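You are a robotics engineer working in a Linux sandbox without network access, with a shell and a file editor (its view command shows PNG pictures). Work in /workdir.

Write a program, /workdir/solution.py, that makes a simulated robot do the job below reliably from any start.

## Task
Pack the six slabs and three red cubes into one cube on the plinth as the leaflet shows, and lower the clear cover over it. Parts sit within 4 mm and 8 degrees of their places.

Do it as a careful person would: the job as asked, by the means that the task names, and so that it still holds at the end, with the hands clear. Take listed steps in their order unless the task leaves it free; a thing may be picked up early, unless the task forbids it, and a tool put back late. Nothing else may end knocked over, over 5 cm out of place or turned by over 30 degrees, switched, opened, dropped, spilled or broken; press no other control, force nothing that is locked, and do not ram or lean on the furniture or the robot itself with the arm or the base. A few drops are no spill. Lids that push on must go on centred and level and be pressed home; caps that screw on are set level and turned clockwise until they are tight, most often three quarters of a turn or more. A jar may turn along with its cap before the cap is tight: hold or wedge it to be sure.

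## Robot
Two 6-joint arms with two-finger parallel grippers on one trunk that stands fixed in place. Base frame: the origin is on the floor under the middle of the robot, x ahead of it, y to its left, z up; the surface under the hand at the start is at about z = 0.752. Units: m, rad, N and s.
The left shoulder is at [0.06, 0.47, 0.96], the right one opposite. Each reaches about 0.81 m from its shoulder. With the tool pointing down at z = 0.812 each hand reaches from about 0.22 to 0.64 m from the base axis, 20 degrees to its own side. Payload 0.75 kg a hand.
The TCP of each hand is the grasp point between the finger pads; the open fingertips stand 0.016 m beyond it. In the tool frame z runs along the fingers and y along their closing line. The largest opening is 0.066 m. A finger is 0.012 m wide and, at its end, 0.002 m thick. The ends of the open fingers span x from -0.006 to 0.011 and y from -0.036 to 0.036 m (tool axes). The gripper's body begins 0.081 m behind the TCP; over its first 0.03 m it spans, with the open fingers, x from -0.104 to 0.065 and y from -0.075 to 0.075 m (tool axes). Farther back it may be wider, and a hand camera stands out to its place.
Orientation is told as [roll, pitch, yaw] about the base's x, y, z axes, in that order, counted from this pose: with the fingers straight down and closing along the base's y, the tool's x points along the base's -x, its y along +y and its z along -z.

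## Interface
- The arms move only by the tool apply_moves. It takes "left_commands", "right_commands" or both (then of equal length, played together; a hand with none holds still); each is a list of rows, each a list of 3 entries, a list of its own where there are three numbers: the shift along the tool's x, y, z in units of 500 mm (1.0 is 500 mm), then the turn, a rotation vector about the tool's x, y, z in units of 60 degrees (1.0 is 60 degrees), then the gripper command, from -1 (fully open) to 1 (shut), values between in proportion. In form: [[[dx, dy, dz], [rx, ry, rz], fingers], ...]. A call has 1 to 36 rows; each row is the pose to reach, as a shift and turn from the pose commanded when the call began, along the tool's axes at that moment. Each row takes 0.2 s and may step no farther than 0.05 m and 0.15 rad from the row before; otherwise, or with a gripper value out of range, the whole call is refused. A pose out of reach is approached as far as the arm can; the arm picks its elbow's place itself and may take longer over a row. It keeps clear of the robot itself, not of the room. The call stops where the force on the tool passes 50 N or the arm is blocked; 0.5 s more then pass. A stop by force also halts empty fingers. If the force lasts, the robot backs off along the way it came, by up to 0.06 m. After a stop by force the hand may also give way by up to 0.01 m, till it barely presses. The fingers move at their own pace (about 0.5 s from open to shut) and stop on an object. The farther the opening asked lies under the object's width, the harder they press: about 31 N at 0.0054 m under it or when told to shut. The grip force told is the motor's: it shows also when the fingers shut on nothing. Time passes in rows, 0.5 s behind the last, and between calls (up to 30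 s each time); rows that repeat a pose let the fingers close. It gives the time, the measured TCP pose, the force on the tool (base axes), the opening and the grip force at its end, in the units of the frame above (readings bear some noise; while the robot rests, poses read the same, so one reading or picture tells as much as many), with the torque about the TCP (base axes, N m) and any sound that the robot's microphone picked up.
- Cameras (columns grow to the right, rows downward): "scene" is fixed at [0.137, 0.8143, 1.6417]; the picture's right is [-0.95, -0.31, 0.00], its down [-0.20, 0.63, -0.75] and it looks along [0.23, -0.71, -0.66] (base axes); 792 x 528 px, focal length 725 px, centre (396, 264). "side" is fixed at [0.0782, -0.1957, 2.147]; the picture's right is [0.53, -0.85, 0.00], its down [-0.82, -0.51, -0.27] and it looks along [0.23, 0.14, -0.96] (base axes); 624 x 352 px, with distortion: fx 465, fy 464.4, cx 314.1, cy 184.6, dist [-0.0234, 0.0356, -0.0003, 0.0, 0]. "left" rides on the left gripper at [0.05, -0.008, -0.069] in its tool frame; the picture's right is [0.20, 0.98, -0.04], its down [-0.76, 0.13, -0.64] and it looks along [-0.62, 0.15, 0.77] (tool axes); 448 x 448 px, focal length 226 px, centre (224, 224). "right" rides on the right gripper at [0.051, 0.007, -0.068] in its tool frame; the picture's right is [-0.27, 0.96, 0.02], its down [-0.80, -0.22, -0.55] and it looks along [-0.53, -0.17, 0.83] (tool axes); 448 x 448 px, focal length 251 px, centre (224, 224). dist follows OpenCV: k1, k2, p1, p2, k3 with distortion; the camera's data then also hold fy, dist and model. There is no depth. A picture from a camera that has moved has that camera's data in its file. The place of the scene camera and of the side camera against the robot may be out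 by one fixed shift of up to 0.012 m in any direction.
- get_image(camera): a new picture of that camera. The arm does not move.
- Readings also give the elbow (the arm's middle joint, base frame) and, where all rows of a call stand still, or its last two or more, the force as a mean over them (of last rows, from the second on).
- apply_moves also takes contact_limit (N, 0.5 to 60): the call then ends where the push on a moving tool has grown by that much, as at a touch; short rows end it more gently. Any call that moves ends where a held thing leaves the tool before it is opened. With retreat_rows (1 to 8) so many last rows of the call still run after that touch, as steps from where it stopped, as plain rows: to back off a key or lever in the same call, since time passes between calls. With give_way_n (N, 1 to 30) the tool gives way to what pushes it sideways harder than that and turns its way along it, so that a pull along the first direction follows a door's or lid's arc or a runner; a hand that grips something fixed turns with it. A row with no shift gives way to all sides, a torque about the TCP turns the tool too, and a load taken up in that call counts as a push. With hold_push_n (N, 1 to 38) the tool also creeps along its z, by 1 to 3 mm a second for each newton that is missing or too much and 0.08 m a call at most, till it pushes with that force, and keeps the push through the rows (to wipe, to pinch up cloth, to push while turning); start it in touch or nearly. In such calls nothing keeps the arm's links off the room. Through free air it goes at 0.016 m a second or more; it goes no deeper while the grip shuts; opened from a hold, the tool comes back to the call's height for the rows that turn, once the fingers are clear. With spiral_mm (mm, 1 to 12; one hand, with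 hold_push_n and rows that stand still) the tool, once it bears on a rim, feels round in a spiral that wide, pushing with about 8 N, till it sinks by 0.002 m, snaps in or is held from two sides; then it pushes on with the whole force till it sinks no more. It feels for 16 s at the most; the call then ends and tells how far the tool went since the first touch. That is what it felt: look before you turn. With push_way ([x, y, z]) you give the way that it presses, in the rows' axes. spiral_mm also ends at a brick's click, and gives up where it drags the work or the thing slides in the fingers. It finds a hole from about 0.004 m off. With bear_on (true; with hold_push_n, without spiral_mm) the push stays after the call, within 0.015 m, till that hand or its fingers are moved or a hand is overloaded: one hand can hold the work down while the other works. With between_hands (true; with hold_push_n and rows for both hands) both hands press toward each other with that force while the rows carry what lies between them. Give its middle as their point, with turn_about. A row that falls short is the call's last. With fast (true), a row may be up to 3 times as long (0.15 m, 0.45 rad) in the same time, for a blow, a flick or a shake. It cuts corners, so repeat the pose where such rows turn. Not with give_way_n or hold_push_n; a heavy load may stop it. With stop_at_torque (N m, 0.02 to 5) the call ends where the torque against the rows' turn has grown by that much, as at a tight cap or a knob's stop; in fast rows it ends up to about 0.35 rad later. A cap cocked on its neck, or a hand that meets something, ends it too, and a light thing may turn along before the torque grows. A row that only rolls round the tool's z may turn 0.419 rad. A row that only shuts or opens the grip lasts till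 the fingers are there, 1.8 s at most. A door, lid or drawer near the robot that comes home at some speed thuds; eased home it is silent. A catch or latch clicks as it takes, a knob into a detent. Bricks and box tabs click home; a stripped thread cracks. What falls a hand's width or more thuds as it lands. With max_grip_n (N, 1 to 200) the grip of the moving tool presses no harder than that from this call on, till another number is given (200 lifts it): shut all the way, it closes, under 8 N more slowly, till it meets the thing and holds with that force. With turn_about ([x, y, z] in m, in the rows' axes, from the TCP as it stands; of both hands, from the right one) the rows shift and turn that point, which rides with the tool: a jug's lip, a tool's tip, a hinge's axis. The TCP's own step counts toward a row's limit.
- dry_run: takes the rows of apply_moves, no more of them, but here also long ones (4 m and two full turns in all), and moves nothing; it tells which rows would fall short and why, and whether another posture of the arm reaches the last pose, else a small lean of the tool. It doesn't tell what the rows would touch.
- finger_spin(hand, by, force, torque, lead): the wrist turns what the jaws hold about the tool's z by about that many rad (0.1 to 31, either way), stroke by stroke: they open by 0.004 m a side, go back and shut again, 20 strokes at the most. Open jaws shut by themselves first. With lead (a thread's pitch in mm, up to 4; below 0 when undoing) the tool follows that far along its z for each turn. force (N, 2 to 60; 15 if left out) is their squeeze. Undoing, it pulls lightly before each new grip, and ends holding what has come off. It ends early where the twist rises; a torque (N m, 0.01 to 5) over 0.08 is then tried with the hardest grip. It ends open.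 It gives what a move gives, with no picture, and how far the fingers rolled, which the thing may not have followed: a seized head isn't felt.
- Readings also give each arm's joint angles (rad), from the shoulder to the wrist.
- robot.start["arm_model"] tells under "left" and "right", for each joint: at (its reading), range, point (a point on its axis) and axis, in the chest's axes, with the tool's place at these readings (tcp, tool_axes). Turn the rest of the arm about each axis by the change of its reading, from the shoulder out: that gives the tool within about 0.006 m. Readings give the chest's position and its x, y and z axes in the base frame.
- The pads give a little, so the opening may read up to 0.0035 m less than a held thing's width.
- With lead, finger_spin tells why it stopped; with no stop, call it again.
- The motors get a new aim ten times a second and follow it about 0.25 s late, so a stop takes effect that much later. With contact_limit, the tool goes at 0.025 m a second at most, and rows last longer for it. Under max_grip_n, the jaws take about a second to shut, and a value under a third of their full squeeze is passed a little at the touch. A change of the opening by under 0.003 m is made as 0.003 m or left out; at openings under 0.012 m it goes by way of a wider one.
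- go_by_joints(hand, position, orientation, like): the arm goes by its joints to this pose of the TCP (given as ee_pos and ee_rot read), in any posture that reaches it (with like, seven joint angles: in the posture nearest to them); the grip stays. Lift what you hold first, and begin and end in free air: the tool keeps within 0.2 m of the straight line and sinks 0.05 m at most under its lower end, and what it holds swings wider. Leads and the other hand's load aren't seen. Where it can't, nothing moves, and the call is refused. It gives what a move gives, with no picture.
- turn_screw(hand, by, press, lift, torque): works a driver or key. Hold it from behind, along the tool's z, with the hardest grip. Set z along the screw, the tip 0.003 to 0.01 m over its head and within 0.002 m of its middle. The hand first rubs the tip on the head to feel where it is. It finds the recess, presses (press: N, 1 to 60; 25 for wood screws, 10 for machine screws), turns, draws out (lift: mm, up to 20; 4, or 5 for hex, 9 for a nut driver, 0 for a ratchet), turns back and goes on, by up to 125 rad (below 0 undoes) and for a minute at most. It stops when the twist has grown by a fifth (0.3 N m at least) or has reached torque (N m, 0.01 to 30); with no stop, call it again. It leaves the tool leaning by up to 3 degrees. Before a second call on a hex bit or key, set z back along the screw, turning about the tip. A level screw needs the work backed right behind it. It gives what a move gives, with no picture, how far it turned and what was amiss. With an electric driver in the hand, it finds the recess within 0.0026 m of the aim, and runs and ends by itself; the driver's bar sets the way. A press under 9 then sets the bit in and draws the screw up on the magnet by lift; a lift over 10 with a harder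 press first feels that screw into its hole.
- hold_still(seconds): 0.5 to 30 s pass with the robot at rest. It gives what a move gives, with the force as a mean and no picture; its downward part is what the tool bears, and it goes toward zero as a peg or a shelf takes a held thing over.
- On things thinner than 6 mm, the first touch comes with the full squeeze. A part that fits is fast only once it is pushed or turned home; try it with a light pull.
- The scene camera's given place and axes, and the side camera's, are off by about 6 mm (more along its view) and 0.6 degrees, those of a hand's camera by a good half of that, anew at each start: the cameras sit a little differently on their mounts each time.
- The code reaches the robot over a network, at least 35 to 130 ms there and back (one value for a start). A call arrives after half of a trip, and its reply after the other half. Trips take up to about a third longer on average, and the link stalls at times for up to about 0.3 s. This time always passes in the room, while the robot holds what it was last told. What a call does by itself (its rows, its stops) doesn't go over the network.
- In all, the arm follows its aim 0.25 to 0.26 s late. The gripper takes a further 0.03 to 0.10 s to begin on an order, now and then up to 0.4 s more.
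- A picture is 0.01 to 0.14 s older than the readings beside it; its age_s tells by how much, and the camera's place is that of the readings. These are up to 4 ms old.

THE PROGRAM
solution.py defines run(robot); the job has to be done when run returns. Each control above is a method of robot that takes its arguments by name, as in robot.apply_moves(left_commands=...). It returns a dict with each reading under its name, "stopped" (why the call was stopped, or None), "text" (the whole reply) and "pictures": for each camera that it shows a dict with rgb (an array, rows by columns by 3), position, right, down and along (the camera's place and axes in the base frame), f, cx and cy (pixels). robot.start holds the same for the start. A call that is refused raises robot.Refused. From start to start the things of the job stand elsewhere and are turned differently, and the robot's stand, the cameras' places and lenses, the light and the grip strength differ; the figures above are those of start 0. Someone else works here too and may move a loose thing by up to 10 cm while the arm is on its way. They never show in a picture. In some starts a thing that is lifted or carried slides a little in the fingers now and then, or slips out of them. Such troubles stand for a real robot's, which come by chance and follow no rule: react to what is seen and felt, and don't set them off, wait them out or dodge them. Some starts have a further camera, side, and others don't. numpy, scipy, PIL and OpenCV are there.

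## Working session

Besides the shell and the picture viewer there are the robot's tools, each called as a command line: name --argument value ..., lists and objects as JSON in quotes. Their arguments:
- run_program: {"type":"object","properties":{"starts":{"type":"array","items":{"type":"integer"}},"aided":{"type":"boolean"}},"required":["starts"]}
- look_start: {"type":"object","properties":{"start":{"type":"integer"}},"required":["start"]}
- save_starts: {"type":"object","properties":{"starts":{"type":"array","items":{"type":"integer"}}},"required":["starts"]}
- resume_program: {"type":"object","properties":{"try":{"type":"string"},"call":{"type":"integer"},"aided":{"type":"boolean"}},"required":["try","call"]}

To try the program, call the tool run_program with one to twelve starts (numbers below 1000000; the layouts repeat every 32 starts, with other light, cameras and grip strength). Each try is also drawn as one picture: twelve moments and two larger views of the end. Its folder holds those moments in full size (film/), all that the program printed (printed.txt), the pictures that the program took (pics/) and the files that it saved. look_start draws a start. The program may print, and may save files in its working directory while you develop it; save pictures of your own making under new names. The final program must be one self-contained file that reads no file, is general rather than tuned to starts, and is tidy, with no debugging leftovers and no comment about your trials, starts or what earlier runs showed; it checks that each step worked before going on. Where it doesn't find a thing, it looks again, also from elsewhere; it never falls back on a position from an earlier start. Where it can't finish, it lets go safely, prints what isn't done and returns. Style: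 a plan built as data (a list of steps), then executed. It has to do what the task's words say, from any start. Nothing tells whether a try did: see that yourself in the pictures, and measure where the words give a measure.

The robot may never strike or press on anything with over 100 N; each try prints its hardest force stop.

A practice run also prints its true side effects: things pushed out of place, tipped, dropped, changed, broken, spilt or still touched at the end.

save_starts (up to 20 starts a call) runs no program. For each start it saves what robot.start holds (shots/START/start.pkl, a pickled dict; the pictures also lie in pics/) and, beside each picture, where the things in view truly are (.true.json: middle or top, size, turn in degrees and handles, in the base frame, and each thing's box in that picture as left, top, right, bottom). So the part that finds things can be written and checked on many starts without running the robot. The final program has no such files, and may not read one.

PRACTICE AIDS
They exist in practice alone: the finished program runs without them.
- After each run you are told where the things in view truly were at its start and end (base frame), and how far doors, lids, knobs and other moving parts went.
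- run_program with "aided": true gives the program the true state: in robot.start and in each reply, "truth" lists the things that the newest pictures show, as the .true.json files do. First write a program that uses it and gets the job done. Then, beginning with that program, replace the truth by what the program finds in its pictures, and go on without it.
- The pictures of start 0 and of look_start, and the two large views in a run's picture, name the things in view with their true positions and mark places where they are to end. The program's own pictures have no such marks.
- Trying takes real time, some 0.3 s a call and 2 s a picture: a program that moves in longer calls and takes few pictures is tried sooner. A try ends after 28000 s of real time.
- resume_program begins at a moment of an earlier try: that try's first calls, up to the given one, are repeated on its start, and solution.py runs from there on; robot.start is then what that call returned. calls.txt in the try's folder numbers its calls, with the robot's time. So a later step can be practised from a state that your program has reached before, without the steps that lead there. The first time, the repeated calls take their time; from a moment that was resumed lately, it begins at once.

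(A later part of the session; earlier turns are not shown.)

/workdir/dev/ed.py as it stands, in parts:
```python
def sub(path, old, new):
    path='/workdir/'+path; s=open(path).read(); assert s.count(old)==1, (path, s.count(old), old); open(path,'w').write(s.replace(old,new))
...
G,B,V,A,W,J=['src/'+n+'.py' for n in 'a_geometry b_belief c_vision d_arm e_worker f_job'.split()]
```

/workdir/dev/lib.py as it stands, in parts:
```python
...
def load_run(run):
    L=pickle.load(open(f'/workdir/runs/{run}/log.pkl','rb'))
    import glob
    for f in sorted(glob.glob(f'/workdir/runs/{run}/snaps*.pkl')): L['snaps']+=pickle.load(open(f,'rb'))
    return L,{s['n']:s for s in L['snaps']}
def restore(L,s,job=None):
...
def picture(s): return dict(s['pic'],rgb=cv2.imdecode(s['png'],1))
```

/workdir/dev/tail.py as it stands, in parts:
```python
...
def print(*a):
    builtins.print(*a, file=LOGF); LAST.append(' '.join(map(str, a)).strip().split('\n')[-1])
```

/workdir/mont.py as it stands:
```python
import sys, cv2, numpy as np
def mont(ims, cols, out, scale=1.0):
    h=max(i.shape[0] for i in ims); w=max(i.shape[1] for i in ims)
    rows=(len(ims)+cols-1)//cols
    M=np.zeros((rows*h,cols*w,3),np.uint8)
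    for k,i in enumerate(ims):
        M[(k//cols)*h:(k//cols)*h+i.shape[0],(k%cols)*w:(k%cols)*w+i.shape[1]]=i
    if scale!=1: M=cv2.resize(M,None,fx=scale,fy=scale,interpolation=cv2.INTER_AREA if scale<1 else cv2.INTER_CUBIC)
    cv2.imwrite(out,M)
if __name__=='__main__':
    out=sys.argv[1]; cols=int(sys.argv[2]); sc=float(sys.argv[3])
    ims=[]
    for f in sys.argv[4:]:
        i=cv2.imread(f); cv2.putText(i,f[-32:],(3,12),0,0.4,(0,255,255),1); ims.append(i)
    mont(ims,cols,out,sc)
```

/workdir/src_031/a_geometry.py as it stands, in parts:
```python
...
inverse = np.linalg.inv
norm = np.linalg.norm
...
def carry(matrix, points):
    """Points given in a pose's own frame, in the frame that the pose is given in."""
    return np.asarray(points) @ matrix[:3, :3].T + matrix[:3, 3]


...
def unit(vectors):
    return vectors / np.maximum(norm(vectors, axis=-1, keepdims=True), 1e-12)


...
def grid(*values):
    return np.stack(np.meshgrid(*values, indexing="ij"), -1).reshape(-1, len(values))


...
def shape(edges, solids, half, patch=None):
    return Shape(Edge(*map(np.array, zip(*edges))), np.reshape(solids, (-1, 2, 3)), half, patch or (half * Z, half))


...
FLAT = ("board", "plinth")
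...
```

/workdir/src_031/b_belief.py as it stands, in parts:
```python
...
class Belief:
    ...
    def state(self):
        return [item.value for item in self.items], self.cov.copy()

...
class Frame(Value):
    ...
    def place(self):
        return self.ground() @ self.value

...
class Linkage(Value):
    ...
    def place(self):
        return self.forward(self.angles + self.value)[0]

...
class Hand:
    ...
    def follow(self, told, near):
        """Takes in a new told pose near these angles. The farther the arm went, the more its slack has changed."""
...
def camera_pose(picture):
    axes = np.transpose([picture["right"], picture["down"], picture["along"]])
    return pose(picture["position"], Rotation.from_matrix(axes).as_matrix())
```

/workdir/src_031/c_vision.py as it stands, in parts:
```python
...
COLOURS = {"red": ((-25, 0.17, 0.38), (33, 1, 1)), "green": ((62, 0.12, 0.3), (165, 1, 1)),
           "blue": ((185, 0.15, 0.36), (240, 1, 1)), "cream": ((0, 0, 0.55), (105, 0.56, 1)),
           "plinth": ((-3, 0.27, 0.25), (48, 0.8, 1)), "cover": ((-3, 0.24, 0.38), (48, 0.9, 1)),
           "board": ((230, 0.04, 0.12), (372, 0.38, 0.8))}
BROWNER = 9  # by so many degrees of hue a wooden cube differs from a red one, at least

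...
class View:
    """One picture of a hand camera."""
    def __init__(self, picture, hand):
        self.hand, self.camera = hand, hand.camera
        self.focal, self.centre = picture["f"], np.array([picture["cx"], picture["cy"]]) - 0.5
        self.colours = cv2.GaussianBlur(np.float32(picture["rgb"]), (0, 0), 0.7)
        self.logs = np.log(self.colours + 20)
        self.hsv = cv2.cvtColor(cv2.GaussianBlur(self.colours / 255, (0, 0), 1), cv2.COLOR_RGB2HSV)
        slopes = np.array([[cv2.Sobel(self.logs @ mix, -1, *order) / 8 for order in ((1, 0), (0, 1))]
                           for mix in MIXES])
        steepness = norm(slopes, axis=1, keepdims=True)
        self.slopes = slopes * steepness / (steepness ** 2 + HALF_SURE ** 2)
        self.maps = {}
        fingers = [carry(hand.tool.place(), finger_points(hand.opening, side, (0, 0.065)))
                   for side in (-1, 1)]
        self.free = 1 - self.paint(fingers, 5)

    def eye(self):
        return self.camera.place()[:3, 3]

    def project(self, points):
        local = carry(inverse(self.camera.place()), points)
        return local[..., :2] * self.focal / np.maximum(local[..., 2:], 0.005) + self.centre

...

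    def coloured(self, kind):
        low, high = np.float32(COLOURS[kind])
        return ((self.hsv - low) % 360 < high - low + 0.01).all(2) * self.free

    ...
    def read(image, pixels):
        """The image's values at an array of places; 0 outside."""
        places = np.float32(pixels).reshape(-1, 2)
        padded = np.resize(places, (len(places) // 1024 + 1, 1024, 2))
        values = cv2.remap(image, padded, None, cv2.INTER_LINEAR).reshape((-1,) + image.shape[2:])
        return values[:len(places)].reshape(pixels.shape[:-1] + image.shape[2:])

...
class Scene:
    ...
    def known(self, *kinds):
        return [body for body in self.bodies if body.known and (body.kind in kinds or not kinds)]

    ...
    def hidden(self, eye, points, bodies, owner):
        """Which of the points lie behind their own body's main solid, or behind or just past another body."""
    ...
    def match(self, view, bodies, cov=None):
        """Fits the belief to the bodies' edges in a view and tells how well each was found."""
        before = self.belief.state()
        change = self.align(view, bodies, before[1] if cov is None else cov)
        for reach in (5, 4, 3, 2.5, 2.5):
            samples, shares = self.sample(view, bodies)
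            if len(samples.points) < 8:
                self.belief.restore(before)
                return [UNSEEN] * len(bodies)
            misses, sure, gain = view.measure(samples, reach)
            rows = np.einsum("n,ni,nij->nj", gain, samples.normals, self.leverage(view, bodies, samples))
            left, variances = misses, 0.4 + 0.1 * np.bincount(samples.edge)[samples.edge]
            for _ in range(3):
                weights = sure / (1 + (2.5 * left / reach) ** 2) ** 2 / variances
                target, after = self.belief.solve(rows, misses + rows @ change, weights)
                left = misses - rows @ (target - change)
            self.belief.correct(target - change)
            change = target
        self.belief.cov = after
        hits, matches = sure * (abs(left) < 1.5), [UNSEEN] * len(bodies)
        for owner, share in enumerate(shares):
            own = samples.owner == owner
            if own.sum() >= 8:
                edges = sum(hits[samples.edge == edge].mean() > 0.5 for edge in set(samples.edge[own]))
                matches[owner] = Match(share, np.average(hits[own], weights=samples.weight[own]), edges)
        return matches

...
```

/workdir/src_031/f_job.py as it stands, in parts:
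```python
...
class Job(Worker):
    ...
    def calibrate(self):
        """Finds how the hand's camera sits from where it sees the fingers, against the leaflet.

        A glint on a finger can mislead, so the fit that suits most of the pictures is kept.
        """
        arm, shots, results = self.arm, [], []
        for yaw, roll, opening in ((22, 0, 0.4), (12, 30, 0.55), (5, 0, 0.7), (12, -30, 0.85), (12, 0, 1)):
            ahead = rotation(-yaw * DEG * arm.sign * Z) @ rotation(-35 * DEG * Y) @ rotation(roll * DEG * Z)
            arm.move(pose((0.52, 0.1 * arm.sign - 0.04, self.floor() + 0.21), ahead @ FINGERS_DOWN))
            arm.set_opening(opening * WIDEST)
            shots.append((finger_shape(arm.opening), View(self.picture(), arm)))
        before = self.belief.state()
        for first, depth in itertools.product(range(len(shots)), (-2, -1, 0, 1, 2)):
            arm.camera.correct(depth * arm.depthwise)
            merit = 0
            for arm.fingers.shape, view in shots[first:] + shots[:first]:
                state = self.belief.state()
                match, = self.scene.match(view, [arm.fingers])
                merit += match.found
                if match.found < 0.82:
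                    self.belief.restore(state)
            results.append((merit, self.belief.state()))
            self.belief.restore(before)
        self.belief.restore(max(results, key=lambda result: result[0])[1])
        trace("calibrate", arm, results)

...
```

View /workdir/tmp/a.png

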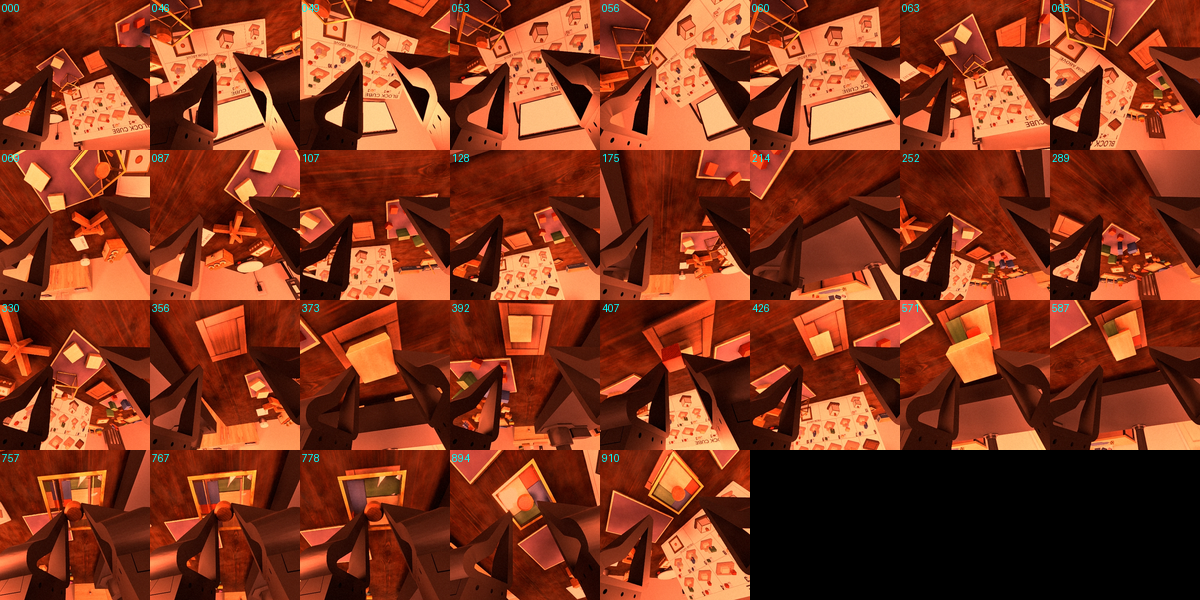

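```bash
cd /workdir
cat dev/ed.py; sed -n 1,75p src/d_arm.py; grep -n "View(" -r src dev/*.py | head -20
```

```text
def sub(path, old, new):
    path='/workdir/'+path; s=open(path).read(); assert s.count(old)==1, (path, s.count(old), old); open(path,'w').write(s.replace(old,new))
def cut(path,a,b,new):
    path='/workdir/'+path; s=open(path).read(); i=s.index(a); j=s.index(b,i); open(path,'w').write(s[:i]+new+s[j:])
G,B,V,A,W,J=['src/'+n+'.py' for n in 'a_geometry b_belief c_vision d_arm e_worker f_job'.split()]
# -------------------------------------------------------------------------------------- arms

class Arm(Hand):
    """Moves a hand to true poses, allowing for the friction and the sag of its joints."""

    # How far each joint rests from its command after turning backward and forward (rad); for the
    # shoulder, per metre that the wrist stands out.
    LAG = np.array([(1.5, 90, 15, 3.3, 3.5, 3.5), (-2, 11, -1, -2.1, -4.5, -3.2)]) * 1e-3

    def __init__(self, robot, belief, side):
        super().__init__(belief, robot.start, side)
        self.robot, self.sign = robot, 1 if side == "left" else -1
        self.command, self.forward = self.linkage.angles, np.ones(6, int)
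        self.grip, self.rest = -1.0, pose((0.3, 0.43 * self.sign, TABLE_GUESS + 0.24), FINGERS_DOWN)
        self.shoulder, elbow, wrist = self.linkage.points[[1, 2, 4]]
        self.length = norm(elbow - self.shoulder) + norm(wrist - elbow)
        self.wrist = carry(inverse(self.linkage.tcp), wrist)

    def stretch(self, goal):
        """How much of the arm's length a pose takes."""
        return norm(carry(goal, self.wrist) - self.shoulder) / self.length

    def drawn_in(self, goal):
        """The pose, shifted level toward the shoulder if that is needed to reach it."""
        arm = carry(goal, self.wrist) - self.shoulder
        allowed = np.sqrt((0.99 * self.length) ** 2 - arm[2] ** 2)
        return moved(goal, arm * (X + Y) * min(0, allowed / norm(arm[:2]) - 1))

    def solve(self, goal, near=None):
        """The joint readings at which the tool truly has this pose, or None."""
        linkage = self.linkage
        if near is None:
            near = linkage.zero.copy()
            a, b = (carry(tool, self.wrist) - self.shoulder for tool in (linkage.tcp, goal))
            near[0] += (np.arctan2(b[1], b[0]) - np.arctan2(a[1], a[0])) * linkage.axes[0, 2]
            rest = inverse(linkage.forward(near)[0]) @ goal
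            roll = np.arctan2(rest[1, 0] - rest[0, 1], rest[0, 0] + rest[1, 1])
            near[5] = (near[5] + roll * (linkage.axes[5] @ linkage.tcp[:3, 2]) + np.pi) % (2 * np.pi) - np.pi
        angles = linkage.backward(goal @ inverse(self.tool.value), near + linkage.value)
        return None if angles is None else angles - linkage.value

    def reaches(self, goal, bend=0.6):
        """Whether a pose is well inside the arm's range, with the wrist bent at least so far."""
        angles = self.solve(goal) if self.stretch(goal) < 0.98 else None
        low, high = self.linkage.limits.T + np.outer((1, -1), (0.2, 0.05, 0.2, 0.2, 0.2, 0.2))
        return angles is not None and angles[4] > bend and all((low < angles) & (angles < high))

    def bulk(self):
        """Points on the gripper's body and the camera, in the tool's frame."""
        body = grid(np.linspace(-104, 65, 12), np.linspace(-75, 75, 11), (-81,)) * MM
        return np.vstack([body, carry(self.bracket, grid((-20, 0, 20), (-20, 0, 20), (-20, 2)) * MM)])

    def hull(self, opening):
        """Points on the whole hand, in the tool's frame."""
        depths = np.r_[0:24:3, 24:96:8] * MM
        return np.vstack([finger_points(opening, -1, depths), finger_points(opening, 1, depths), self.bulk()])

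    def take(self, reading):
        self.opening = reading[self.side + "_grip_width"]
        self.follow(self.told(reading), np.array(reading[self.side + "_joint angles"])[Linkage.JOINTS])
        return reading["stopped"]

    def go_by_joints(self, told, **options):
        """Goes to a pose as the readings tell it. After this the command is known exactly."""
        rolls = Rotation.from_matrix(told[:3, :3] @ FINGERS_DOWN).as_euler("xyz")
        self.take(self.robot.go_by_joints(hand=self.side, position=told[:3, 3].tolist(),
                                          orientation=rolls.tolist(), **options))
        self.command = self.linkage.backward(told, self.linkage.angles)

    def settle(self):
        """Commands the present pose anew: a stop, or a row that falls short, shifts the robot's own command."""
        command = self.linkage.angles - self.LAG[self.forward, range(6)] * self.loads(self.linkage.angles)
        self.go_by_joints(self.linkage.forward(command)[0], like=np.insert(command, 2, 0).tolist())

    def loads(self, angles):
src/f_job.py:62:            shots.append((finger_shape(arm.opening), View(self.picture(), arm)))
src/e_worker.py:80:        self.view = View(picture, self.arm)
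dev/e1.py:89:sub(W,'''        self.seen = self.scene.track(View(picture, self.arm))
dev/e1.py:90:''','''        self.view = View(picture, self.arm)
dev/t1.py:10:    j=restore(L,S[n]); j.scene.track(View(picture(S[n]),j.arm))
dev/t_243.py:4:    j=restore(L,S[n]); v=View(picture(S[n]),j.arm)
dev/t_board.py:8:    job=restore(L,S[n+1]); job.arm=job.arms[S[n]['arm']=='right']; p=picture(S[n]); job.arm.follow(camera_pose(p)@inverse(job.arm.bracket)); v=View(p,job.arm)
dev/t_cal.py:11:        v=View(p,arm); ims.append(draw(job.scene,v,run,2,[arm.fingers])[300:750]); st=job.belief.state(); m,=job.scene.match(v,[arm.fingers]); print(m,twist(arm.bracket,arm.camera.value)*1e3); job.belief.restore(st)
dev/t_cal2.py:8:    return job,arm,old,[View(p,arm) for p in cal_pics(run,side)]
dev/t_cedge.py:12:                p=picture(S[n]); v=View(p,j.arm); s,_=j.scene.sample(v,[j.cover]); m,su,g=v.measure(s,3)
dev/t_col.py:8:        job.arm=job.arms[S[n]['arm']=='right']; p=picture(S[n]); job.arm.linkage.angles=S[n]['arms'][S[n]['arm']=='right'][0]; job.arm.follow(camera_pose(p)@inverse(job.arm.bracket)); v=View(p,job.arm)
dev/t_faces.py:15:        j=restore(L,S[n],j); j.scene.sought=None; v=View(picture(S[n]),j.arm); seen=j.scene.track(v)
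dev/t_false.py:8:        job=restore(L,S[n+1],job); job.arm=job.arms[S[n]['arm']=='right']; p=picture(S[n]); job.arm.linkage.angles=S[n]['arms'][S[n]['arm']=='right'][0]; job.arm.follow(camera_pose(p)@inverse(job.arm.bracket)); v=View(p,job.arm)
dev/t_fit.py:10:    j=restore(L,S[n0],j); b=j.held; v1=View(picture(S[n0]),j.arm); anchor=b.value.copy()
dev/t_fit.py:12:    before=j.belief.state(); j=restore(L,S[n0+1],j); v2=View(picture(S[n0+1]),j.arm)
dev/t_hue.py:7:            v=v or View(picture(S[n]),j.arm)
dev/t_lying.py:5:    v=View(picture(S[n]),j.arm); u=v.project(np.array([.452,-.155,.796]))
dev/t_path.py:9:    v=View(picture(S[n]),j.arm); j.scene.track(v)
dev/t_red2.py:21:        j.arm=[a for a in j.arms if a.side==j2['arm']][0]; sc=j.scene; v=View(picture(j2),j.arm)
dev/t_red4.py:10:        j=restore(L,S[n],j); sc=j.scene; v=View(picture(S[n]),j.arm); TR.clear(); sc.sought=None
```

```bash
cd /workdir && sed -n '/^class Hand/,/^class Body/p' src/b_belief.py | head -50; cat dev/t_col.py
```

```text
class Hand:
    """What is known of one hand: where its tool and its camera are and how wide it is open."""

    SLACK = spread(1.2, 1.2, 0.5, 0.4)
    JITTER = spread(0.35, 0.35, 0.12, 0.12)

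    def __init__(self, belief, start, side):
        self.side = side
        self.linkage = Linkage(belief, start, side)
        self.tool = Frame(belief, self.linkage, np.eye(4), self.SLACK)
        self.bracket = inverse(self.told(start)) @ camera_pose(start["pictures"][side])
        self.depthwise = np.r_[self.bracket[:3, 2] * 4.5 * MM, 0, 0, 0]
        self.camera = Frame(belief, self.tool, self.bracket,
                            spread(2.5, 2.5, 0.25, 0.25) + np.outer(self.depthwise, self.depthwise))
        self.opening = start[side + "_grip_width"]
        self.fingers = Body("fingers", self.tool, None, Value(belief, np.ones(3), np.zeros((3, 3))))

    def told(self, reading):
        """The tool's pose as a reading tells it."""
        axes = Rotation.from_euler("xyz", reading[self.side + "_ee_rot"]).as_matrix()
        return pose(reading[self.side + "_ee_pos"], axes @ FINGERS_DOWN)

    def follow(self, told, near):
        """Takes in a new told pose near these angles. The farther the arm went, the more its slack has changed."""
        if (angles := self.linkage.backward(told, near)) is None:
            angles = near
        travel = norm((angles - self.linkage.angles) * (5, 5, 4, 2, 2, 1.2))
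        memory = np.exp(-travel)
        slack = memory * twist(np.eye(4), self.tool.value)
        self.tool.reset(moved(np.eye(4), slack[:3], slack[3:]),
                        (1 - memory ** 2) * self.SLACK + min(1, 0.1 + 30 * travel) * self.JITTER, memory)
        self.linkage.angles = angles


def camera_pose(picture):
    axes = np.transpose([picture["right"], picture["down"], picture["along"]])
    return pose(picture["position"], Rotation.from_matrix(axes).as_matrix())


from lib import *
out={}
for r in sorted(glob.glob('/workdir/runs/%s*'%sys.argv[1])):
    L,S=load_run(r.split('/')[-1]); job=None; st=r.split('start')[1]
    for n in [n for n in S if n+1 in S and (n<30 or n%6==0)]:
        job=restore(L,S[n+1],job); 
        if S[n+1]['parents']!=S[n]['parents'] or job.held: continue
        job.arm=job.arms[S[n]['arm']=='right']; p=picture(S[n]); job.arm.linkage.angles=S[n]['arms'][S[n]['arm']=='right'][0]; job.arm.follow(camera_pose(p)@inverse(job.arm.bracket)); v=View(p,job.arm)
        for b in job.scene.known():
            d=v.eye()-b.place()[:3,3]
            if not .15<norm(d)<.35 or unit(d)[2]<.55: continue
            middle, half = b.shape.solids[0] * (0.7, 0.7, 1) if b.kind == "cover" else (0, b.shape.half)
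            P=carry(b.place(),(grid(*[np.linspace(-0.65, 0.65, 7)] * 2, (1,)) * half + middle) * b.size.value)
            px=v.project(P); ok=(v.read(v.free,px)>.99)&~job.scene.hidden(v.eye(),P+.004*Z,[b],np.zeros(len(P)))
            if ok.mean()<(.9 if b.kind not in FLAT else .4): continue
            out.setdefault(b.kind,[]).append((st,n,*np.median(v.read(v.hsv,px[ok]),0),v.read(v.coloured(b.kind),px[ok]).mean()))
        P=grid(np.linspace(.2,.26,4),np.linspace(-.4,.4,30),(job.floor(),)); px=v.project(P); ok=(v.read(v.free,px)>.99)&(norm(P-v.eye(),axis=1)<.35)
        if ok.sum()>15: out.setdefault('table',[]).append((st,n,*np.median(v.read(v.hsv,px[ok]),0),1))
for k,R in out.items():
    A=np.array([r[2:] for r in R]); q=np.percentile(A,[0,1,50,99,100],axis=0)
    bad=[r for r in R if r[-1]<.8]
    print(k,len(R),COLOURS.get(k),'\n   h',q[:,0].round(),'s',q[:,1].round(2),'v',q[:,2].round(2),'bad',len(bad),[(b[0],b[1],round(b[2]),round(float(b[3]),2),round(float(b[4]),2)) for b in bad[::len(bad)//5+1]])
```

```bash
cd /workdir/dev && python3 - <<'E'
from ed import *
sub(B,'''        self.opening = start[side + "_grip_width"]
        self.fingers''','''        self.gains = np.ones(3, np.float32)  # they take the camera's colour cast out
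        self.opening = start[side + "_grip_width"]
        self.fingers''')
sub(V,'''        self.hsv = cv2.cvtColor(cv2.GaussianBlur(self.colours / 255, (0, 0), 1), cv2.COLOR_RGB2HSV)
''','''        balanced = np.minimum(self.colours * hand.gains / 255, 1)
        balanced = np.where(self.colours > BURNT_OUT, balanced.max(2, keepdims=True), balanced)
        self.hsv = cv2.cvtColor(cv2.GaussianBlur(balanced, (0, 0), 1), cv2.COLOR_RGB2HSV)
''')
sub(V,'''BROWNER = 9 ''','''PAPER = np.float32((1.05, 1.01, 0.94))  # the tint of white paper for which these limits hold
BURNT_OUT = 250
BROWNER = 9 ''')
sub(V,'''    def coloured(self, kind):''','''    def tint(self):
        """The colour of the picture's pale parts, at unit brightness."""
        paleness = self.colours.min(2)
        pale = np.median(self.colours[paleness >= np.percentile(paleness, 72)], 0)
        return pale / pale.mean()

    def coloured(self, kind):''')
sub(J,'''        before = self.belief.state()
        for first, depth''','''        arm.gains = PAPER / np.median([view.tint() for _, view in shots], 0)
        before = self.belief.state()
        for first, depth''')
sub(J,'''"""Finds how the hand's camera sits from where it sees the fingers, against the leaflet.
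''','''"""Finds the camera's colour cast from the leaflet, and how it sits from the fingers seen against that.
''')
E
cat > t_cast.py <<'E'
from lib import *
from PIL import Image
CASTS={'none':(0,0,0),'orange':(.4,0,-.45),'blue':(-.4,0,.4),'green':(-.15,.25,-.1),'magenta':(.15,-.25,.1)}
def cast(p,c): return dict(p,rgb=np.uint8(np.clip(p['rgb']*np.exp(c),0,255)))
out={}
for r in sorted(glob.glob('/workdir/runs/%s*'%sys.argv[1])):
    L,S=load_run(r.split('/')[-1]); job=None; st=r.split('start')[1]; G={}
    for n in [n for n in S if n+1 in S and (n<22 or n%12==0)]:
        job=restore(L,S[n+1],job); 
        if S[n+1]['parents']!=S[n]['parents'] or job.held: continue
        job.arm=job.arms[S[n]['arm']=='right']; p=picture(S[n]); job.arm.linkage.angles=S[n]['arms'][S[n]['arm']=='right'][0]; job.arm.follow(camera_pose(p)@inverse(job.arm.bracket),job.arm.linkage.angles)
        side=job.arm.side
        for name,c in CASTS.items():
          if st=='365' and side=='right':
            if name!='none': continue
            name='real'
          if (side,name) not in G:
            G[side,name]=PAPER/np.median([View(cast(dict(p,rgb=np.array(Image.open(f).convert('RGB'))),c),job.arm).tint() for f in sorted(glob.glob(r+f'/pics/*_{side}.png'))[1:6]],0)
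          for wb in (0,1):
            job.arm.gains=G[side,name] if wb else np.ones(3,np.float32); v=View(cast(p,c),job.arm)
            for b in job.scene.known():
                d=v.eye()-b.place()[:3,3]
                if not .15<norm(d)<.35 or unit(d)[2]<.55: continue
                middle, half = b.shape.patch
                P=carry(b.place(),(grid(*[np.linspace(-0.55, 0.55, 7)] * 2, (0,)) * half + middle) * b.size.value)
                px=v.project(P); ok=(v.read(v.free,px)>.99)&~job.scene.hidden(v.eye(),P+.004*Z,[b],np.zeros(len(P)))
                if ok.mean()<(.9 if b.kind not in FLAT else .4): continue
                out.setdefault((name,wb),{}).setdefault(b.kind,[]).append((int(st),n,*np.median(v.read(v.hsv,px[ok].round()),0),v.read(v.coloured(b.kind),px[ok]).mean()))
pickle.dump(out,open('/workdir/tmp/cast.pkl','wb'))
for key,K in out.items():
    print(key,' '.join('%s %d/%d'%(k,sum(r[-1]<.8 for r in K[k]),len(K[k])) for k in sorted(K)))
for wb in (0,1):
  for k,R in sorted(out['none',wb].items()):
    A=np.array(R)[:,2:]; lo=COLOURS[k][0][0]-40; A[:,0]=(A[:,0]-lo)%360+lo; q=np.percentile(A,[1,50,99],axis=0)
    print(wb,k,COLOURS.get(k),'h',q[:,0].round(),'s',q[:,1].round(2),'v',q[:,2].round(2))
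E
time OPENBLAS_NUM_THREADS=1 python3 t_cast.py 031
```

```text
('none', 0) blue 4/97 board 4/114 cover 1/48 cream 1/124 green 2/99 plinth 8/83 red 0/197
('none', 1) blue 3/97 board 3/114 cover 1/48 cream 1/124 green 1/99 plinth 5/83 red 0/197
('orange', 0) blue 97/97 board 114/114 cover 2/48 cream 71/124 green 84/99 plinth 28/83 red 0/197
('orange', 1) blue 14/97 board 11/114 cover 1/48 cream 1/124 green 14/99 plinth 2/83 red 0/197
('blue', 0) blue 0/97 board 114/114 cover 47/48 cream 124/124 green 55/99 plinth 83/83 red 120/197
('blue', 1) blue 8/97 board 2/114 cover 2/48 cream 74/124 green 3/99 plinth 13/83 red 0/197
('green', 0) blue 84/97 board 114/114 cover 41/48 cream 29/124 green 1/99 plinth 83/83 red 48/197
('green', 1) blue 5/97 board 3/114 cover 1/48 cream 1/124 green 2/99 plinth 5/83 red 0/197
('magenta', 0) blue 75/97 board 113/114 cover 19/48 cream 104/124 green 85/99 plinth 50/83 red 0/197
('magenta', 1) blue 3/97 board 3/114 cover 1/48 cream 1/124 green 2/99 plinth 5/83 red 0/197
('real', 0) blue 1/1 board 1/1 cover 1/7 cream 8/13 plinth 8/8 red 0/14
('real', 1) blue 1/1 board 1/1 cover 0/7 cream 0/13 plinth 1/8 red 0/14
0 blue ((185, 0.15, 0.36), (240, 1, 1)) h [198. 213. 221.] s [0.16 0.49 0.6 ] v [0.39 0.73 0.94]
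0 board ((230, 0.04, 0.12), (372, 0.38, 0.8)) h [265. 302. 352.] s [0.11 0.19 0.26] v [0.21 0.37 0.59]
0 cover ((-3, 0.24, 0.38), (48, 0.9, 1)) h [11. 23. 40.] s [0.22 0.53 0.79] v [0.35 0.69 0.88]
0 cream ((0, 0, 0.55), (105, 0.56, 1)) h [25. 48. 73.] s [0.05 0.27 0.44] v [0.64 0.91 1.  ]
0 green ((62, 0.12, 0.3), (165, 1, 1)) h [ 90. 102. 121.] s [0.23 0.42 0.53] v [0.35 0.62 0.85]
0 plinth ((-3, 0.27, 0.25), (48, 0.8, 1)) h [10. 21. 31.] s [0.29 0.51 0.67] v [0.28 0.51 0.69]
0 red ((-25, 0.17, 0.38), (33, 1, 1)) h [-5.  7. 16.] s [0.39 0.66 0.86] v [0.52 0.83 0.99]
1 blue ((185, 0.15, 0.36), (240, 1, 1)) h [203. 214. 221.] s [0.21 0.48 0.58] v [0.42 0.73 0.94]
1 board ((230, 0.04, 0.12), (372, 0.38, 0.8)) h [282. 305. 323.] s [0.09 0.18 0.23] v [0.21 0.36 0.58]
1 cover ((-3, 0.24, 0.38), (48, 0.9, 1)) h [ 13.  23. 182.] s [0.24 0.53 0.76] v [0.35 0.68 0.86]
1 cream ((0, 0, 0.55), (105, 0.56, 1)) h [35. 46. 72.] s [0.06 0.24 0.38] v [0.66 0.89 1.  ]
1 green ((62, 0.12, 0.3), (165, 1, 1)) h [ 82. 102. 113.] s [0.24 0.42 0.53] v [0.34 0.62 0.86]
1 plinth ((-3, 0.27, 0.25), (48, 0.8, 1)) h [13. 22. 28.] s [0.33 0.51 0.63] v [0.29 0.51 0.69]
1 red ((-25, 0.17, 0.38), (33, 1, 1)) h [-5.  8. 15.] s [0.41 0.66 0.86] v [0.52 0.82 0.98]
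real	3m12.392s
user	3m11.281s
sys	0m1.750s
```

```bash
cd /workdir/dev && OPENBLAS_NUM_THREADS=1 python3 - <<'E'
from PIL import Image
import glob, numpy as np, cv2
np.set_printoptions(precision=2,suppress=True,linewidth=200)
CASTS={'none':(0,0,0),'bright':(.25,.25,.25),'orange':(.4,0,-.45),'blue':(-.4,0,.4),'green':(-.15,.25,-.1)}
def a(c):
    p=c.min(2); return np.median(c[p>=np.percentile(p,72)],0)
def b(c):
    c=c[c.max(2)<250]; p=c.min(1); return np.median(c[p>=np.percentile(p,85)],0)
def d(c):
    c=c[c.max(2)<250]; p=c.sum(1); return np.median(c[p>=np.percentile(p,85)],0)
def est(f,ims):
    l=np.log([f(i) for i in ims]); return np.median(l-l.mean(1,keepdims=True),0)
R={}
for r in sorted(glob.glob('../runs/031_start*')):
    for side in ('left','right'):
        raw=[np.float32(Image.open(f).convert('RGB')) for f in sorted(glob.glob(r+f'/pics/*_{side}.png'))[1:6]]
        if r[-3:]=='365' and side=='right':
            print('real',[est(f,raw) for f in (a,b,d)]); continue
        base=est(a,raw)
        for n,c in CASTS.items():
            ims=[cv2.GaussianBlur(np.clip(i*np.exp(c),0,255),(0,0),.7) for i in raw]
            for f in (a,b,d): R.setdefault((n,f.__name__),[]).append(est(f,ims)-base-c+np.mean(c))
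for k,v in R.items(): print(k,np.mean(v,0),np.abs(v).max(0))
E
```

```text
real [array([ 0.4 ,  0.02, -0.43], dtype=float32), array([ 0.76, -0.09, -0.66], dtype=float32), array([ 0.77, -0.09, -0.67], dtype=float32)]
('none', 'a') [ 0.  0. -0.] [0.01 0.   0.01]
('none', 'b') [-0.01 -0.    0.01] [0.05 0.01 0.06]
('none', 'd') [-0.   -0.    0.01] [0.05 0.01 0.06]
('bright', 'a') [-0.02  0.    0.02] [0.06 0.02 0.05]
('bright', 'b') [ 0.01  0.   -0.01] [0.03 0.02 0.04]
('bright', 'd') [ 0.01  0.   -0.01] [0.03 0.02 0.04]
('orange', 'a') [-0.12  0.06  0.06] [0.19 0.1  0.09]
('orange', 'b') [ 0.01  0.02 -0.02] [0.04 0.04 0.05]
('orange', 'd') [ 0.02  0.02 -0.03] [0.05 0.04 0.07]
('blue', 'a') [ 0.03  0.03 -0.05] [0.07 0.07 0.14]
('blue', 'b') [ 0.03  0.01 -0.03] [0.07 0.02 0.08]
('blue', 'd') [ 0.02  0.01 -0.03] [0.06 0.03 0.08]
('green', 'a') [ 0.01 -0.02  0.01] [0.04 0.06 0.03]
('green', 'b') [ 0.01 -0.   -0.01] [0.04 0.01 0.03]
('green', 'd') [ 0.01 -0.   -0.01] [0.05 0.01 0.04]
```

```bash
cd /workdir/dev && grep -n "balanced" ../src/c_vision.py && python3 - <<'E'
from ed import *
sub(V,'''        balanced = np.where(self.colours > BURNT_OUT, balanced.max(2, keepdims=True), balanced)
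''','''        balanced[..., 0] = np.where(self.colours[..., 0] > BURNT_OUT, balanced.max(2), balanced[..., 0])
''')
E
cat > t_cast2.py <<'E'
from lib import *
L,S=load_run('031_start365'); job=None; out={}; ims=[]
for n in [n for n in S if n+1 in S and (n<100 or n%6==0)]:
    job=restore(L,S[n+1],job)
    if S[n+1]['parents']!=S[n]['parents'] or job.held: continue
    job.arm=job.arms[S[n]['arm']=='right']; p=picture(S[n]); job.arm.linkage.angles=S[n]['arms'][S[n]['arm']=='right'][0]; job.arm.follow(camera_pose(p)@inverse(job.arm.bracket),job.arm.linkage.angles)
    for name,t in ((('a',(.4,.02,-.43)),('mid',(.58,-.03,-.55)),('b',(.76,-.09,-.66))) if job.arm.side=='right' else (('left',(.04,0,-.04)),)):
        t=np.exp(np.float32(t)); job.arm.gains=PAPER/(t/t.mean()); v=View(p,job.arm)
        if n in (19,45,41): ims.append(np.uint8(255*cv2.cvtColor(v.hsv,cv2.COLOR_HSV2BGR)))
        for b in job.scene.known():
            d=v.eye()-b.place()[:3,3]
            if not .15<norm(d)<.45 or unit(d)[2]<.45: continue
            middle, half = b.shape.patch
            P=carry(b.place(),(grid(*[np.linspace(-0.55, 0.55, 7)] * 2, (0,)) * half + middle) * b.size.value)
            px=v.project(P); ok=(v.read(v.free,px)>.99)&~job.scene.hidden(v.eye(),P+.004*Z,[b],np.zeros(len(P)))
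            if ok.mean()<(.9 if b.kind not in FLAT else .4): continue
            out.setdefault((b.kind,name),[]).append((*np.median(v.read(v.colours,px[ok].round()),0),*np.median(v.read(v.hsv,px[ok].round()),0),v.read(v.coloured(b.kind),px[ok]).mean()))
for k in sorted(out):
    A=np.array(out[k]); print(k,'%d/%d'%((A[:,-1]<.8).sum(),len(A)),np.median(A,0)[:3].round(),np.median(A,0)[3:6].round(2))
cv2.imwrite('/workdir/tmp/a.png',np.hstack(ims[:4]))
E
OPENBLAS_NUM_THREADS=1 python3 t_cast2.py
```

```text
67:        balanced = np.minimum(self.colours * hand.gains / 255, 1)
68:        balanced = np.where(self.colours > BURNT_OUT, balanced.max(2, keepdims=True), balanced)
69:        self.hsv = cv2.cvtColor(cv2.GaussianBlur(balanced, (0, 0), 1), cv2.COLOR_RGB2HSV)
('blue', 'a') 18/18 [200. 121. 123.] [263.96   0.32   0.73]
('blue', 'b') 0/18 [200. 121. 123.] [222.02   0.54   1.  ]
('blue', 'left') 0/30 [102. 136. 192.] [215.58   0.46   0.74]
('blue', 'mid') 0/18 [200. 121. 123.] [234.59   0.4    0.87]
('board', 'a') 13/13 [197.  71.  55.] [353.44   0.49   0.57]
('board', 'b') 0/13 [197.  71.  55.] [294.15   0.19   0.46]
('board', 'left') 0/10 [78. 64. 81.] [300.87   0.2    0.32]
('board', 'mid') 2/13 [197.  71.  55.] [339.69   0.35   0.5 ]
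('cover', 'a') 1/16 [254.  94.  33.] [19.39  0.73  0.74]
('cover', 'b') 7/16 [254.  94.  33.] [41.3   0.51  0.58]
('cover', 'left') 0/3 [177. 123.  87.] [24.85  0.55  0.71]
('cover', 'mid') 0/16 [254.  94.  33.] [26.28  0.64  0.65]
('cream', 'a') 0/36 [254. 192. 104.] [60.    0.21  0.78]
('cream', 'b') 0/36 [254. 192. 104.] [60.    0.1   0.99]
('cream', 'left') 0/4 [251. 241. 208.] [49.56  0.2   0.99]
('cream', 'mid') 0/36 [254. 192. 104.] [60.    0.15  0.87]
('green', 'a') 15/15 [243. 160.  64.] [48.5   0.46  0.7 ]
('green', 'b') 1/15 [243. 160.  64.] [109.63   0.31   0.81]
('green', 'left') 0/21 [133. 174. 117.] [99.63  0.35  0.69]
('green', 'mid') 7/15 [243. 160.  64.] [73.08  0.34  0.71]
('plinth', 'a') 5/34 [253.  84.  34.] [16.2   0.71  0.74]
('plinth', 'b') 8/34 [253.  84.  34.] [30.49  0.47  0.58]
('plinth', 'left') 0/4 [144. 104.  75.] [25.29  0.5   0.57]
('plinth', 'mid') 0/34 [253.  84.  34.] [20.88  0.6   0.65]
('red', 'a') 0/59 [254.  82.  26.] [17.61  0.78  0.74]
('red', 'b') 29/59 [254.  82.  26.] [32.38  0.61  0.58]
('red', 'left') 1/42 [212.  99.  74.] [11.11  0.66  0.84]
('red', 'mid') 2/59 [254.  82.  26.] [22.71  0.71  0.65]
```

View /workdir/tmp/a.png

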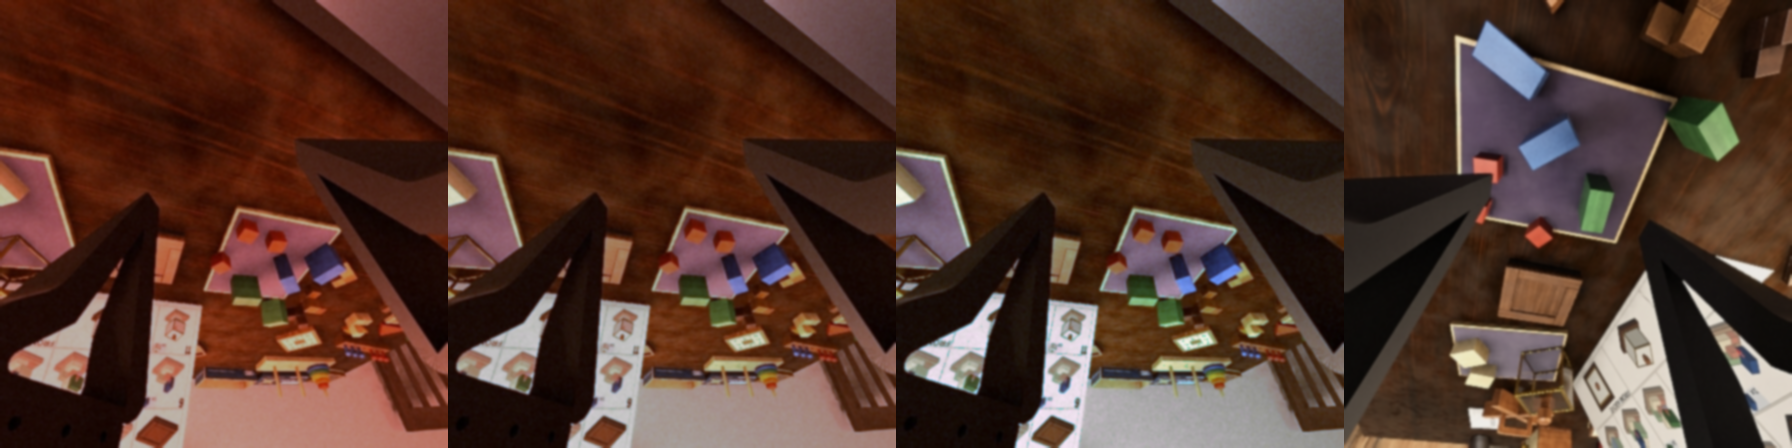

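```bash
cd /workdir/dev && python3 - <<'E'
from ed import *
sub(V,'''        balanced[..., 0] = np.where(self.colours[..., 0] > BURNT_OUT, balanced.max(2), balanced[..., 0])
''','''        balanced[self.colours[..., 0] > BURNT_OUT, 0] = 1
''')
sub(V,'''        """The colour of the picture's pale parts, at unit brightness."""
        paleness = self.colours.min(2)
        pale = np.median(self.colours[paleness >= np.percentile(paleness, 72)], 0)
''','''        """The colour of the palest parts of the picture that are not burnt out, at unit brightness."""
        paleness = self.colours.min(2) * (self.colours.max(2) < BURNT_OUT)
        pale = np.median(self.colours[paleness >= np.percentile(paleness, 88)], 0)
''')
E
sed -i "s/(('a',(.4,.02,-.43)),('mid',(.58,-.03,-.55)),('b',(.76,-.09,-.66)))/(('b',(.76,-.09,-.66)),)/" t_cast2.py; (OPENBLAS_NUM_THREADS=1 python3 t_cast2.py | grep -v left > ../tmp/c2.txt &) ; OPENBLAS_NUM_THREADS=1 python3 t_cast.py 031 | grep -v -e "^0" -e "e', 0)" -e "n', 0)" -e "a', 0)"; cat ../tmp/c2.txt
```

```text
('none', 1) blue 5/97 board 4/114 cover 1/48 cream 1/124 green 1/99 plinth 5/83 red 0/197
('orange', 1) blue 3/97 board 3/114 cover 1/48 cream 3/124 green 6/99 plinth 5/83 red 0/197
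('blue', 1) blue 13/97 board 3/114 cover 1/48 cream 1/124 green 1/99 plinth 8/83 red 0/197
('green', 1) blue 2/97 board 2/114 cover 1/48 cream 34/124 green 2/99 plinth 7/83 red 0/197
('magenta', 1) blue 3/97 board 3/114 cover 1/48 cream 1/124 green 2/99 plinth 6/83 red 0/197
('real', 0) blue 1/1 board 1/1 cover 1/7 cream 8/13 plinth 8/8 red 0/14
('real', 1) blue 0/1 board 0/1 cover 0/7 cream 0/13 plinth 0/8 red 0/14
1 blue ((185, 0.15, 0.36), (240, 1, 1)) h [199. 213. 222.] s [0.15 0.45 0.56] v [0.41 0.71 0.93]
1 board ((230, 0.04, 0.12), (372, 0.38, 0.8)) h [282. 313. 349.] s [0.09 0.18 0.27] v [0.21 0.36 0.59]
1 cover ((-3, 0.24, 0.38), (48, 0.9, 1)) h [-17.  24.  30.] s [0.24 0.54 0.8 ] v [0.35 0.7  0.87]
1 cream ((0, 0, 0.55), (105, 0.56, 1)) h [36. 45. 66.] s [0.06 0.27 0.46] v [0.66 0.92 1.  ]
1 green ((62, 0.12, 0.3), (165, 1, 1)) h [ 78. 100. 113.] s [0.28 0.43 0.55] v [0.35 0.62 0.86]
1 plinth ((-3, 0.27, 0.25), (48, 0.8, 1)) h [13. 22. 28.] s [0.33 0.54 0.68] v [0.29 0.52 0.69]
1 red ((-25, 0.17, 0.38), (33, 1, 1)) h [-5.  8. 16.] s [0.44 0.67 0.87] v [0.53 0.85 1.  ]
('blue', 'b') 0/18 [200. 121. 123.] [222.02   0.54   1.  ]
('board', 'b') 1/13 [197.  71.  55.] [294.33   0.2    0.46]
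('cover', 'b') 0/16 [254.  94.  33.] [17.48  0.67  0.99]
('cream', 'b') 0/36 [254. 192. 104.] [53.27  0.12  1.  ]
('green', 'b') 7/15 [243. 160.  64.] [109.63   0.32   0.82]
('plinth', 'b') 0/34 [253.  84.  34.] [15.63  0.63  0.99]
('red', 'b') 0/59 [254.  82.  26.] [14.68  0.77  1.  ]
```

save_starts --starts '[416,417,418,419,420,421,422,423,424,425,426,427,428,429,430,431,432,434,435,437]'

```text
shots/416: start.pkl, pics/000_scene.true.json, pics/000_right.true.json, pics/000_left.true.json, pics/000_side.true.json
shots/417: start.pkl, pics/000_scene.true.json, pics/000_right.true.json, pics/000_left.true.json, pics/000_side.true.json
shots/418: start.pkl, pics/000_scene.true.json, pics/000_right.true.json, pics/000_left.true.json, pics/000_side.true.json
shots/419: start.pkl, pics/000_scene.true.json, pics/000_right.true.json, pics/000_left.true.json, pics/000_side.true.json
shots/420: start.pkl, pics/000_scene.true.json, pics/000_right.true.json, pics/000_left.true.json, pics/000_side.true.json
shots/421: start.pkl, pics/000_scene.true.json, pics/000_right.true.json, pics/000_left.true.json, pics/000_side.true.json
shots/422: start.pkl, 
shots/423: start.pkl, pics/000_scene.true.json, pics/000_right.true.json, pics/000_left.true.json, pics/000_side.true.json
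shots/424: start.pkl, pics/000_scene.true.json, pics/000_right.true.json, pics/000_left.true.json, pics/000_side.true.json
shots/425: start.pkl, pics/000_scene.true.json, pics/000_right.true.json, pics/000_left.true.json, pics/000_side.true.json
shots/426: start.pkl, pics/000_scene.true.json, pics/000_right.true.json, pics/000_left.true.json, pics/000_side.true.json
shots/427: start.pkl, pics/000_scene.true.json, pics/000_right.true.json, pics/000_left.true.json, pics/000_side.true.json
shots/428: start.pkl, pics/000_scene.true.json, pics/000_right.true.json, pics/000_left.true.json, pics/000_side.true.json
shots/429: start.pkl, 
shots/430: start.pkl, pics/000_scene.true.json, pics/000_right.true.json, pics/000_left.true.json, pics/000_side.true.json
shots/431: start.pkl, pics/000_scene.true.json, pics/000_right.true.json, pics/000_left.true.json, pics/000_side.true.json
shots/432: start.pkl, pics/000_scene.true.json, pics/000_right.true.json, pics/000_left.true.json, pics/000_side.true.json
shots/434: start.pkl, pics/000_scene.true.json, pics/000_right.true.json, pics/000_left.true.json, pics/000_side.true.json
shots/435: start.pkl, pics/000_scene.true.json, pics/000_right.true.json, pics/000_left.true.json, pics/000_side.true.json
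shots/437: start.pkl, 
```

save_starts --starts '[448,449,450,451,452,453,454,455,456,457,458,460,461,462,463,464,466,467,468,469]'

```text
shots/448: start.pkl, pics/000_scene.true.json, pics/000_right.true.json, pics/000_left.true.json, pics/000_side.true.json
shots/449: start.pkl, pics/000_scene.true.json, pics/000_right.true.json, pics/000_left.true.json, pics/000_side.true.json
shots/450: start.pkl, pics/000_scene.true.json, pics/000_right.true.json, pics/000_left.true.json, pics/000_side.true.json
shots/451: start.pkl, pics/000_scene.true.json, pics/000_right.true.json, pics/000_left.true.json, pics/000_side.true.json
shots/452: start.pkl, pics/000_scene.true.json, pics/000_right.true.json, pics/000_left.true.json, pics/000_side.true.json
shots/453: start.pkl, pics/000_scene.true.json, pics/000_right.true.json, pics/000_left.true.json, pics/000_side.true.json
shots/454: start.pkl, 
shots/455: start.pkl, pics/000_scene.true.json, pics/000_right.true.json, pics/000_left.true.json, pics/000_side.true.json
shots/456: start.pkl, pics/000_scene.true.json, pics/000_right.true.json, pics/000_left.true.json, pics/000_side.true.json
shots/457: start.pkl, pics/000_scene.true.json, pics/000_right.true.json, pics/000_left.true.json, pics/000_side.true.json
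shots/458: start.pkl, pics/000_scene.true.json, pics/000_right.true.json, pics/000_left.true.json, pics/000_side.true.json
shots/460: start.pkl, pics/000_scene.true.json, pics/000_right.true.json, pics/000_left.true.json, pics/000_side.true.json
shots/461: start.pkl, 
shots/462: start.pkl, pics/000_scene.true.json, pics/000_right.true.json, pics/000_left.true.json, pics/000_side.true.json
shots/463: start.pkl, 
shots/464: start.pkl, pics/000_scene.true.json, pics/000_right.true.json, pics/000_left.true.json, pics/000_side.true.json
shots/466: start.pkl, pics/000_scene.true.json, pics/000_right.true.json, pics/000_left.true.json, pics/000_side.true.json
shots/467: start.pkl, pics/000_scene.true.json, pics/000_right.true.json, pics/000_left.true.json, pics/000_side.true.json
shots/468: start.pkl, 
shots/469: start.pkl, 
```

save_starts --starts '[480,481,482,483,484,485,486,487,488,489,490,492,493,494,495,496,497,498,499,501]'

```text
shots/480: start.pkl, pics/000_scene.true.json, pics/000_right.true.json, pics/000_left.true.json, pics/000_side.true.json
shots/481: start.pkl, pics/000_scene.true.json, pics/000_right.true.json, pics/000_left.true.json, pics/000_side.true.json
shots/482: start.pkl, pics/000_scene.true.json, pics/000_right.true.json, pics/000_left.true.json, pics/000_side.true.json
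shots/483: start.pkl, pics/000_scene.true.json, pics/000_right.true.json, pics/000_left.true.json, pics/000_side.true.json
shots/484: start.pkl, pics/000_scene.true.json, pics/000_right.true.json, pics/000_left.true.json, pics/000_side.true.json
shots/485: start.pkl, pics/000_scene.true.json, pics/000_right.true.json, pics/000_left.true.json, pics/000_side.true.json
shots/486: start.pkl, 
shots/487: start.pkl, pics/000_scene.true.json, pics/000_right.true.json, pics/000_left.true.json, pics/000_side.true.json
shots/488: start.pkl, 
shots/489: start.pkl, pics/000_scene.true.json, pics/000_right.true.json, pics/000_left.true.json, pics/000_side.true.json
shots/490: start.pkl, pics/000_scene.true.json, pics/000_right.true.json, pics/000_left.true.json, pics/000_side.true.json
shots/492: start.pkl, pics/000_scene.true.json, pics/000_right.true.json, pics/000_left.true.json, pics/000_side.true.json
shots/493: start.pkl, 
shots/494: start.pkl, pics/000_scene.true.json, pics/000_right.true.json, pics/000_left.true.json, pics/000_side.true.json
shots/495: start.pkl, pics/000_scene.true.json, pics/000_right.true.json, pics/000_left.true.json, pics/000_side.true.json
shots/496: start.pkl, pics/000_scene.true.json, pics/000_right.true.json, pics/000_left.true.json, pics/000_side.true.json
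shots/497: start.pkl, pics/000_scene.true.json, pics/000_right.true.json, pics/000_left.true.json, pics/000_side.true.json
shots/498: start.pkl, pics/000_scene.true.json, pics/000_right.true.json, pics/000_left.true.json, pics/000_side.true.json
shots/499: start.pkl, pics/000_scene.true.json, pics/000_right.true.json, pics/000_left.true.json, pics/000_side.true.json
shots/501: start.pkl, pics/000_scene.true.json, pics/000_right.true.json, pics/000_left.true.json, pics/000_side.true.json
```

save_starts --starts '[512,513,514,515,516,517,518,519,520,521,522,524,525,526,527,528,530,531,532,533]'

```text
shots/512: start.pkl, pics/000_scene.true.json, pics/000_right.true.json, pics/000_left.true.json, pics/000_side.true.json
shots/513: start.pkl, pics/000_scene.true.json, pics/000_right.true.json, pics/000_left.true.json, pics/000_side.true.json
shots/514: start.pkl, pics/000_scene.true.json, pics/000_right.true.json, pics/000_left.true.json, pics/000_side.true.json
shots/515: start.pkl, pics/000_scene.true.json, pics/000_right.true.json, pics/000_left.true.json, pics/000_side.true.json
shots/516: start.pkl, pics/000_scene.true.json, pics/000_right.true.json, pics/000_left.true.json, pics/000_side.true.json
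shots/517: start.pkl, pics/000_scene.true.json, pics/000_right.true.json, pics/000_left.true.json, pics/000_side.true.json
shots/518: start.pkl, 
shots/519: start.pkl, pics/000_scene.true.json, pics/000_right.true.json, pics/000_left.true.json, pics/000_side.true.json
shots/520: start.pkl, pics/000_scene.true.json, pics/000_right.true.json, pics/000_left.true.json, pics/000_side.true.json
shots/521: start.pkl, pics/000_scene.true.json, pics/000_right.true.json, pics/000_left.true.json, pics/000_side.true.json
shots/522: start.pkl, pics/000_scene.true.json, pics/000_right.true.json, pics/000_left.true.json, pics/000_side.true.json
shots/524: start.pkl, pics/000_scene.true.json, pics/000_right.true.json, pics/000_left.true.json, pics/000_side.true.json
shots/525: start.pkl, 
shots/526: start.pkl, pics/000_scene.true.json, pics/000_right.true.json, pics/000_left.true.json, pics/000_side.true.json
shots/527: start.pkl, 
shots/528: start.pkl, pics/000_scene.true.json, pics/000_right.true.json, pics/000_left.true.json, pics/000_side.true.json
shots/530: start.pkl, pics/000_scene.true.json, pics/000_right.true.json, pics/000_left.true.json, pics/000_side.true.json
shots/531: start.pkl, pics/000_scene.true.json, pics/000_right.true.json, pics/000_left.true.json, pics/000_side.true.json
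shots/532: start.pkl, pics/000_scene.true.json, pics/000_right.true.json, pics/000_left.true.json, pics/000_side.true.json
shots/533: start.pkl, 
```

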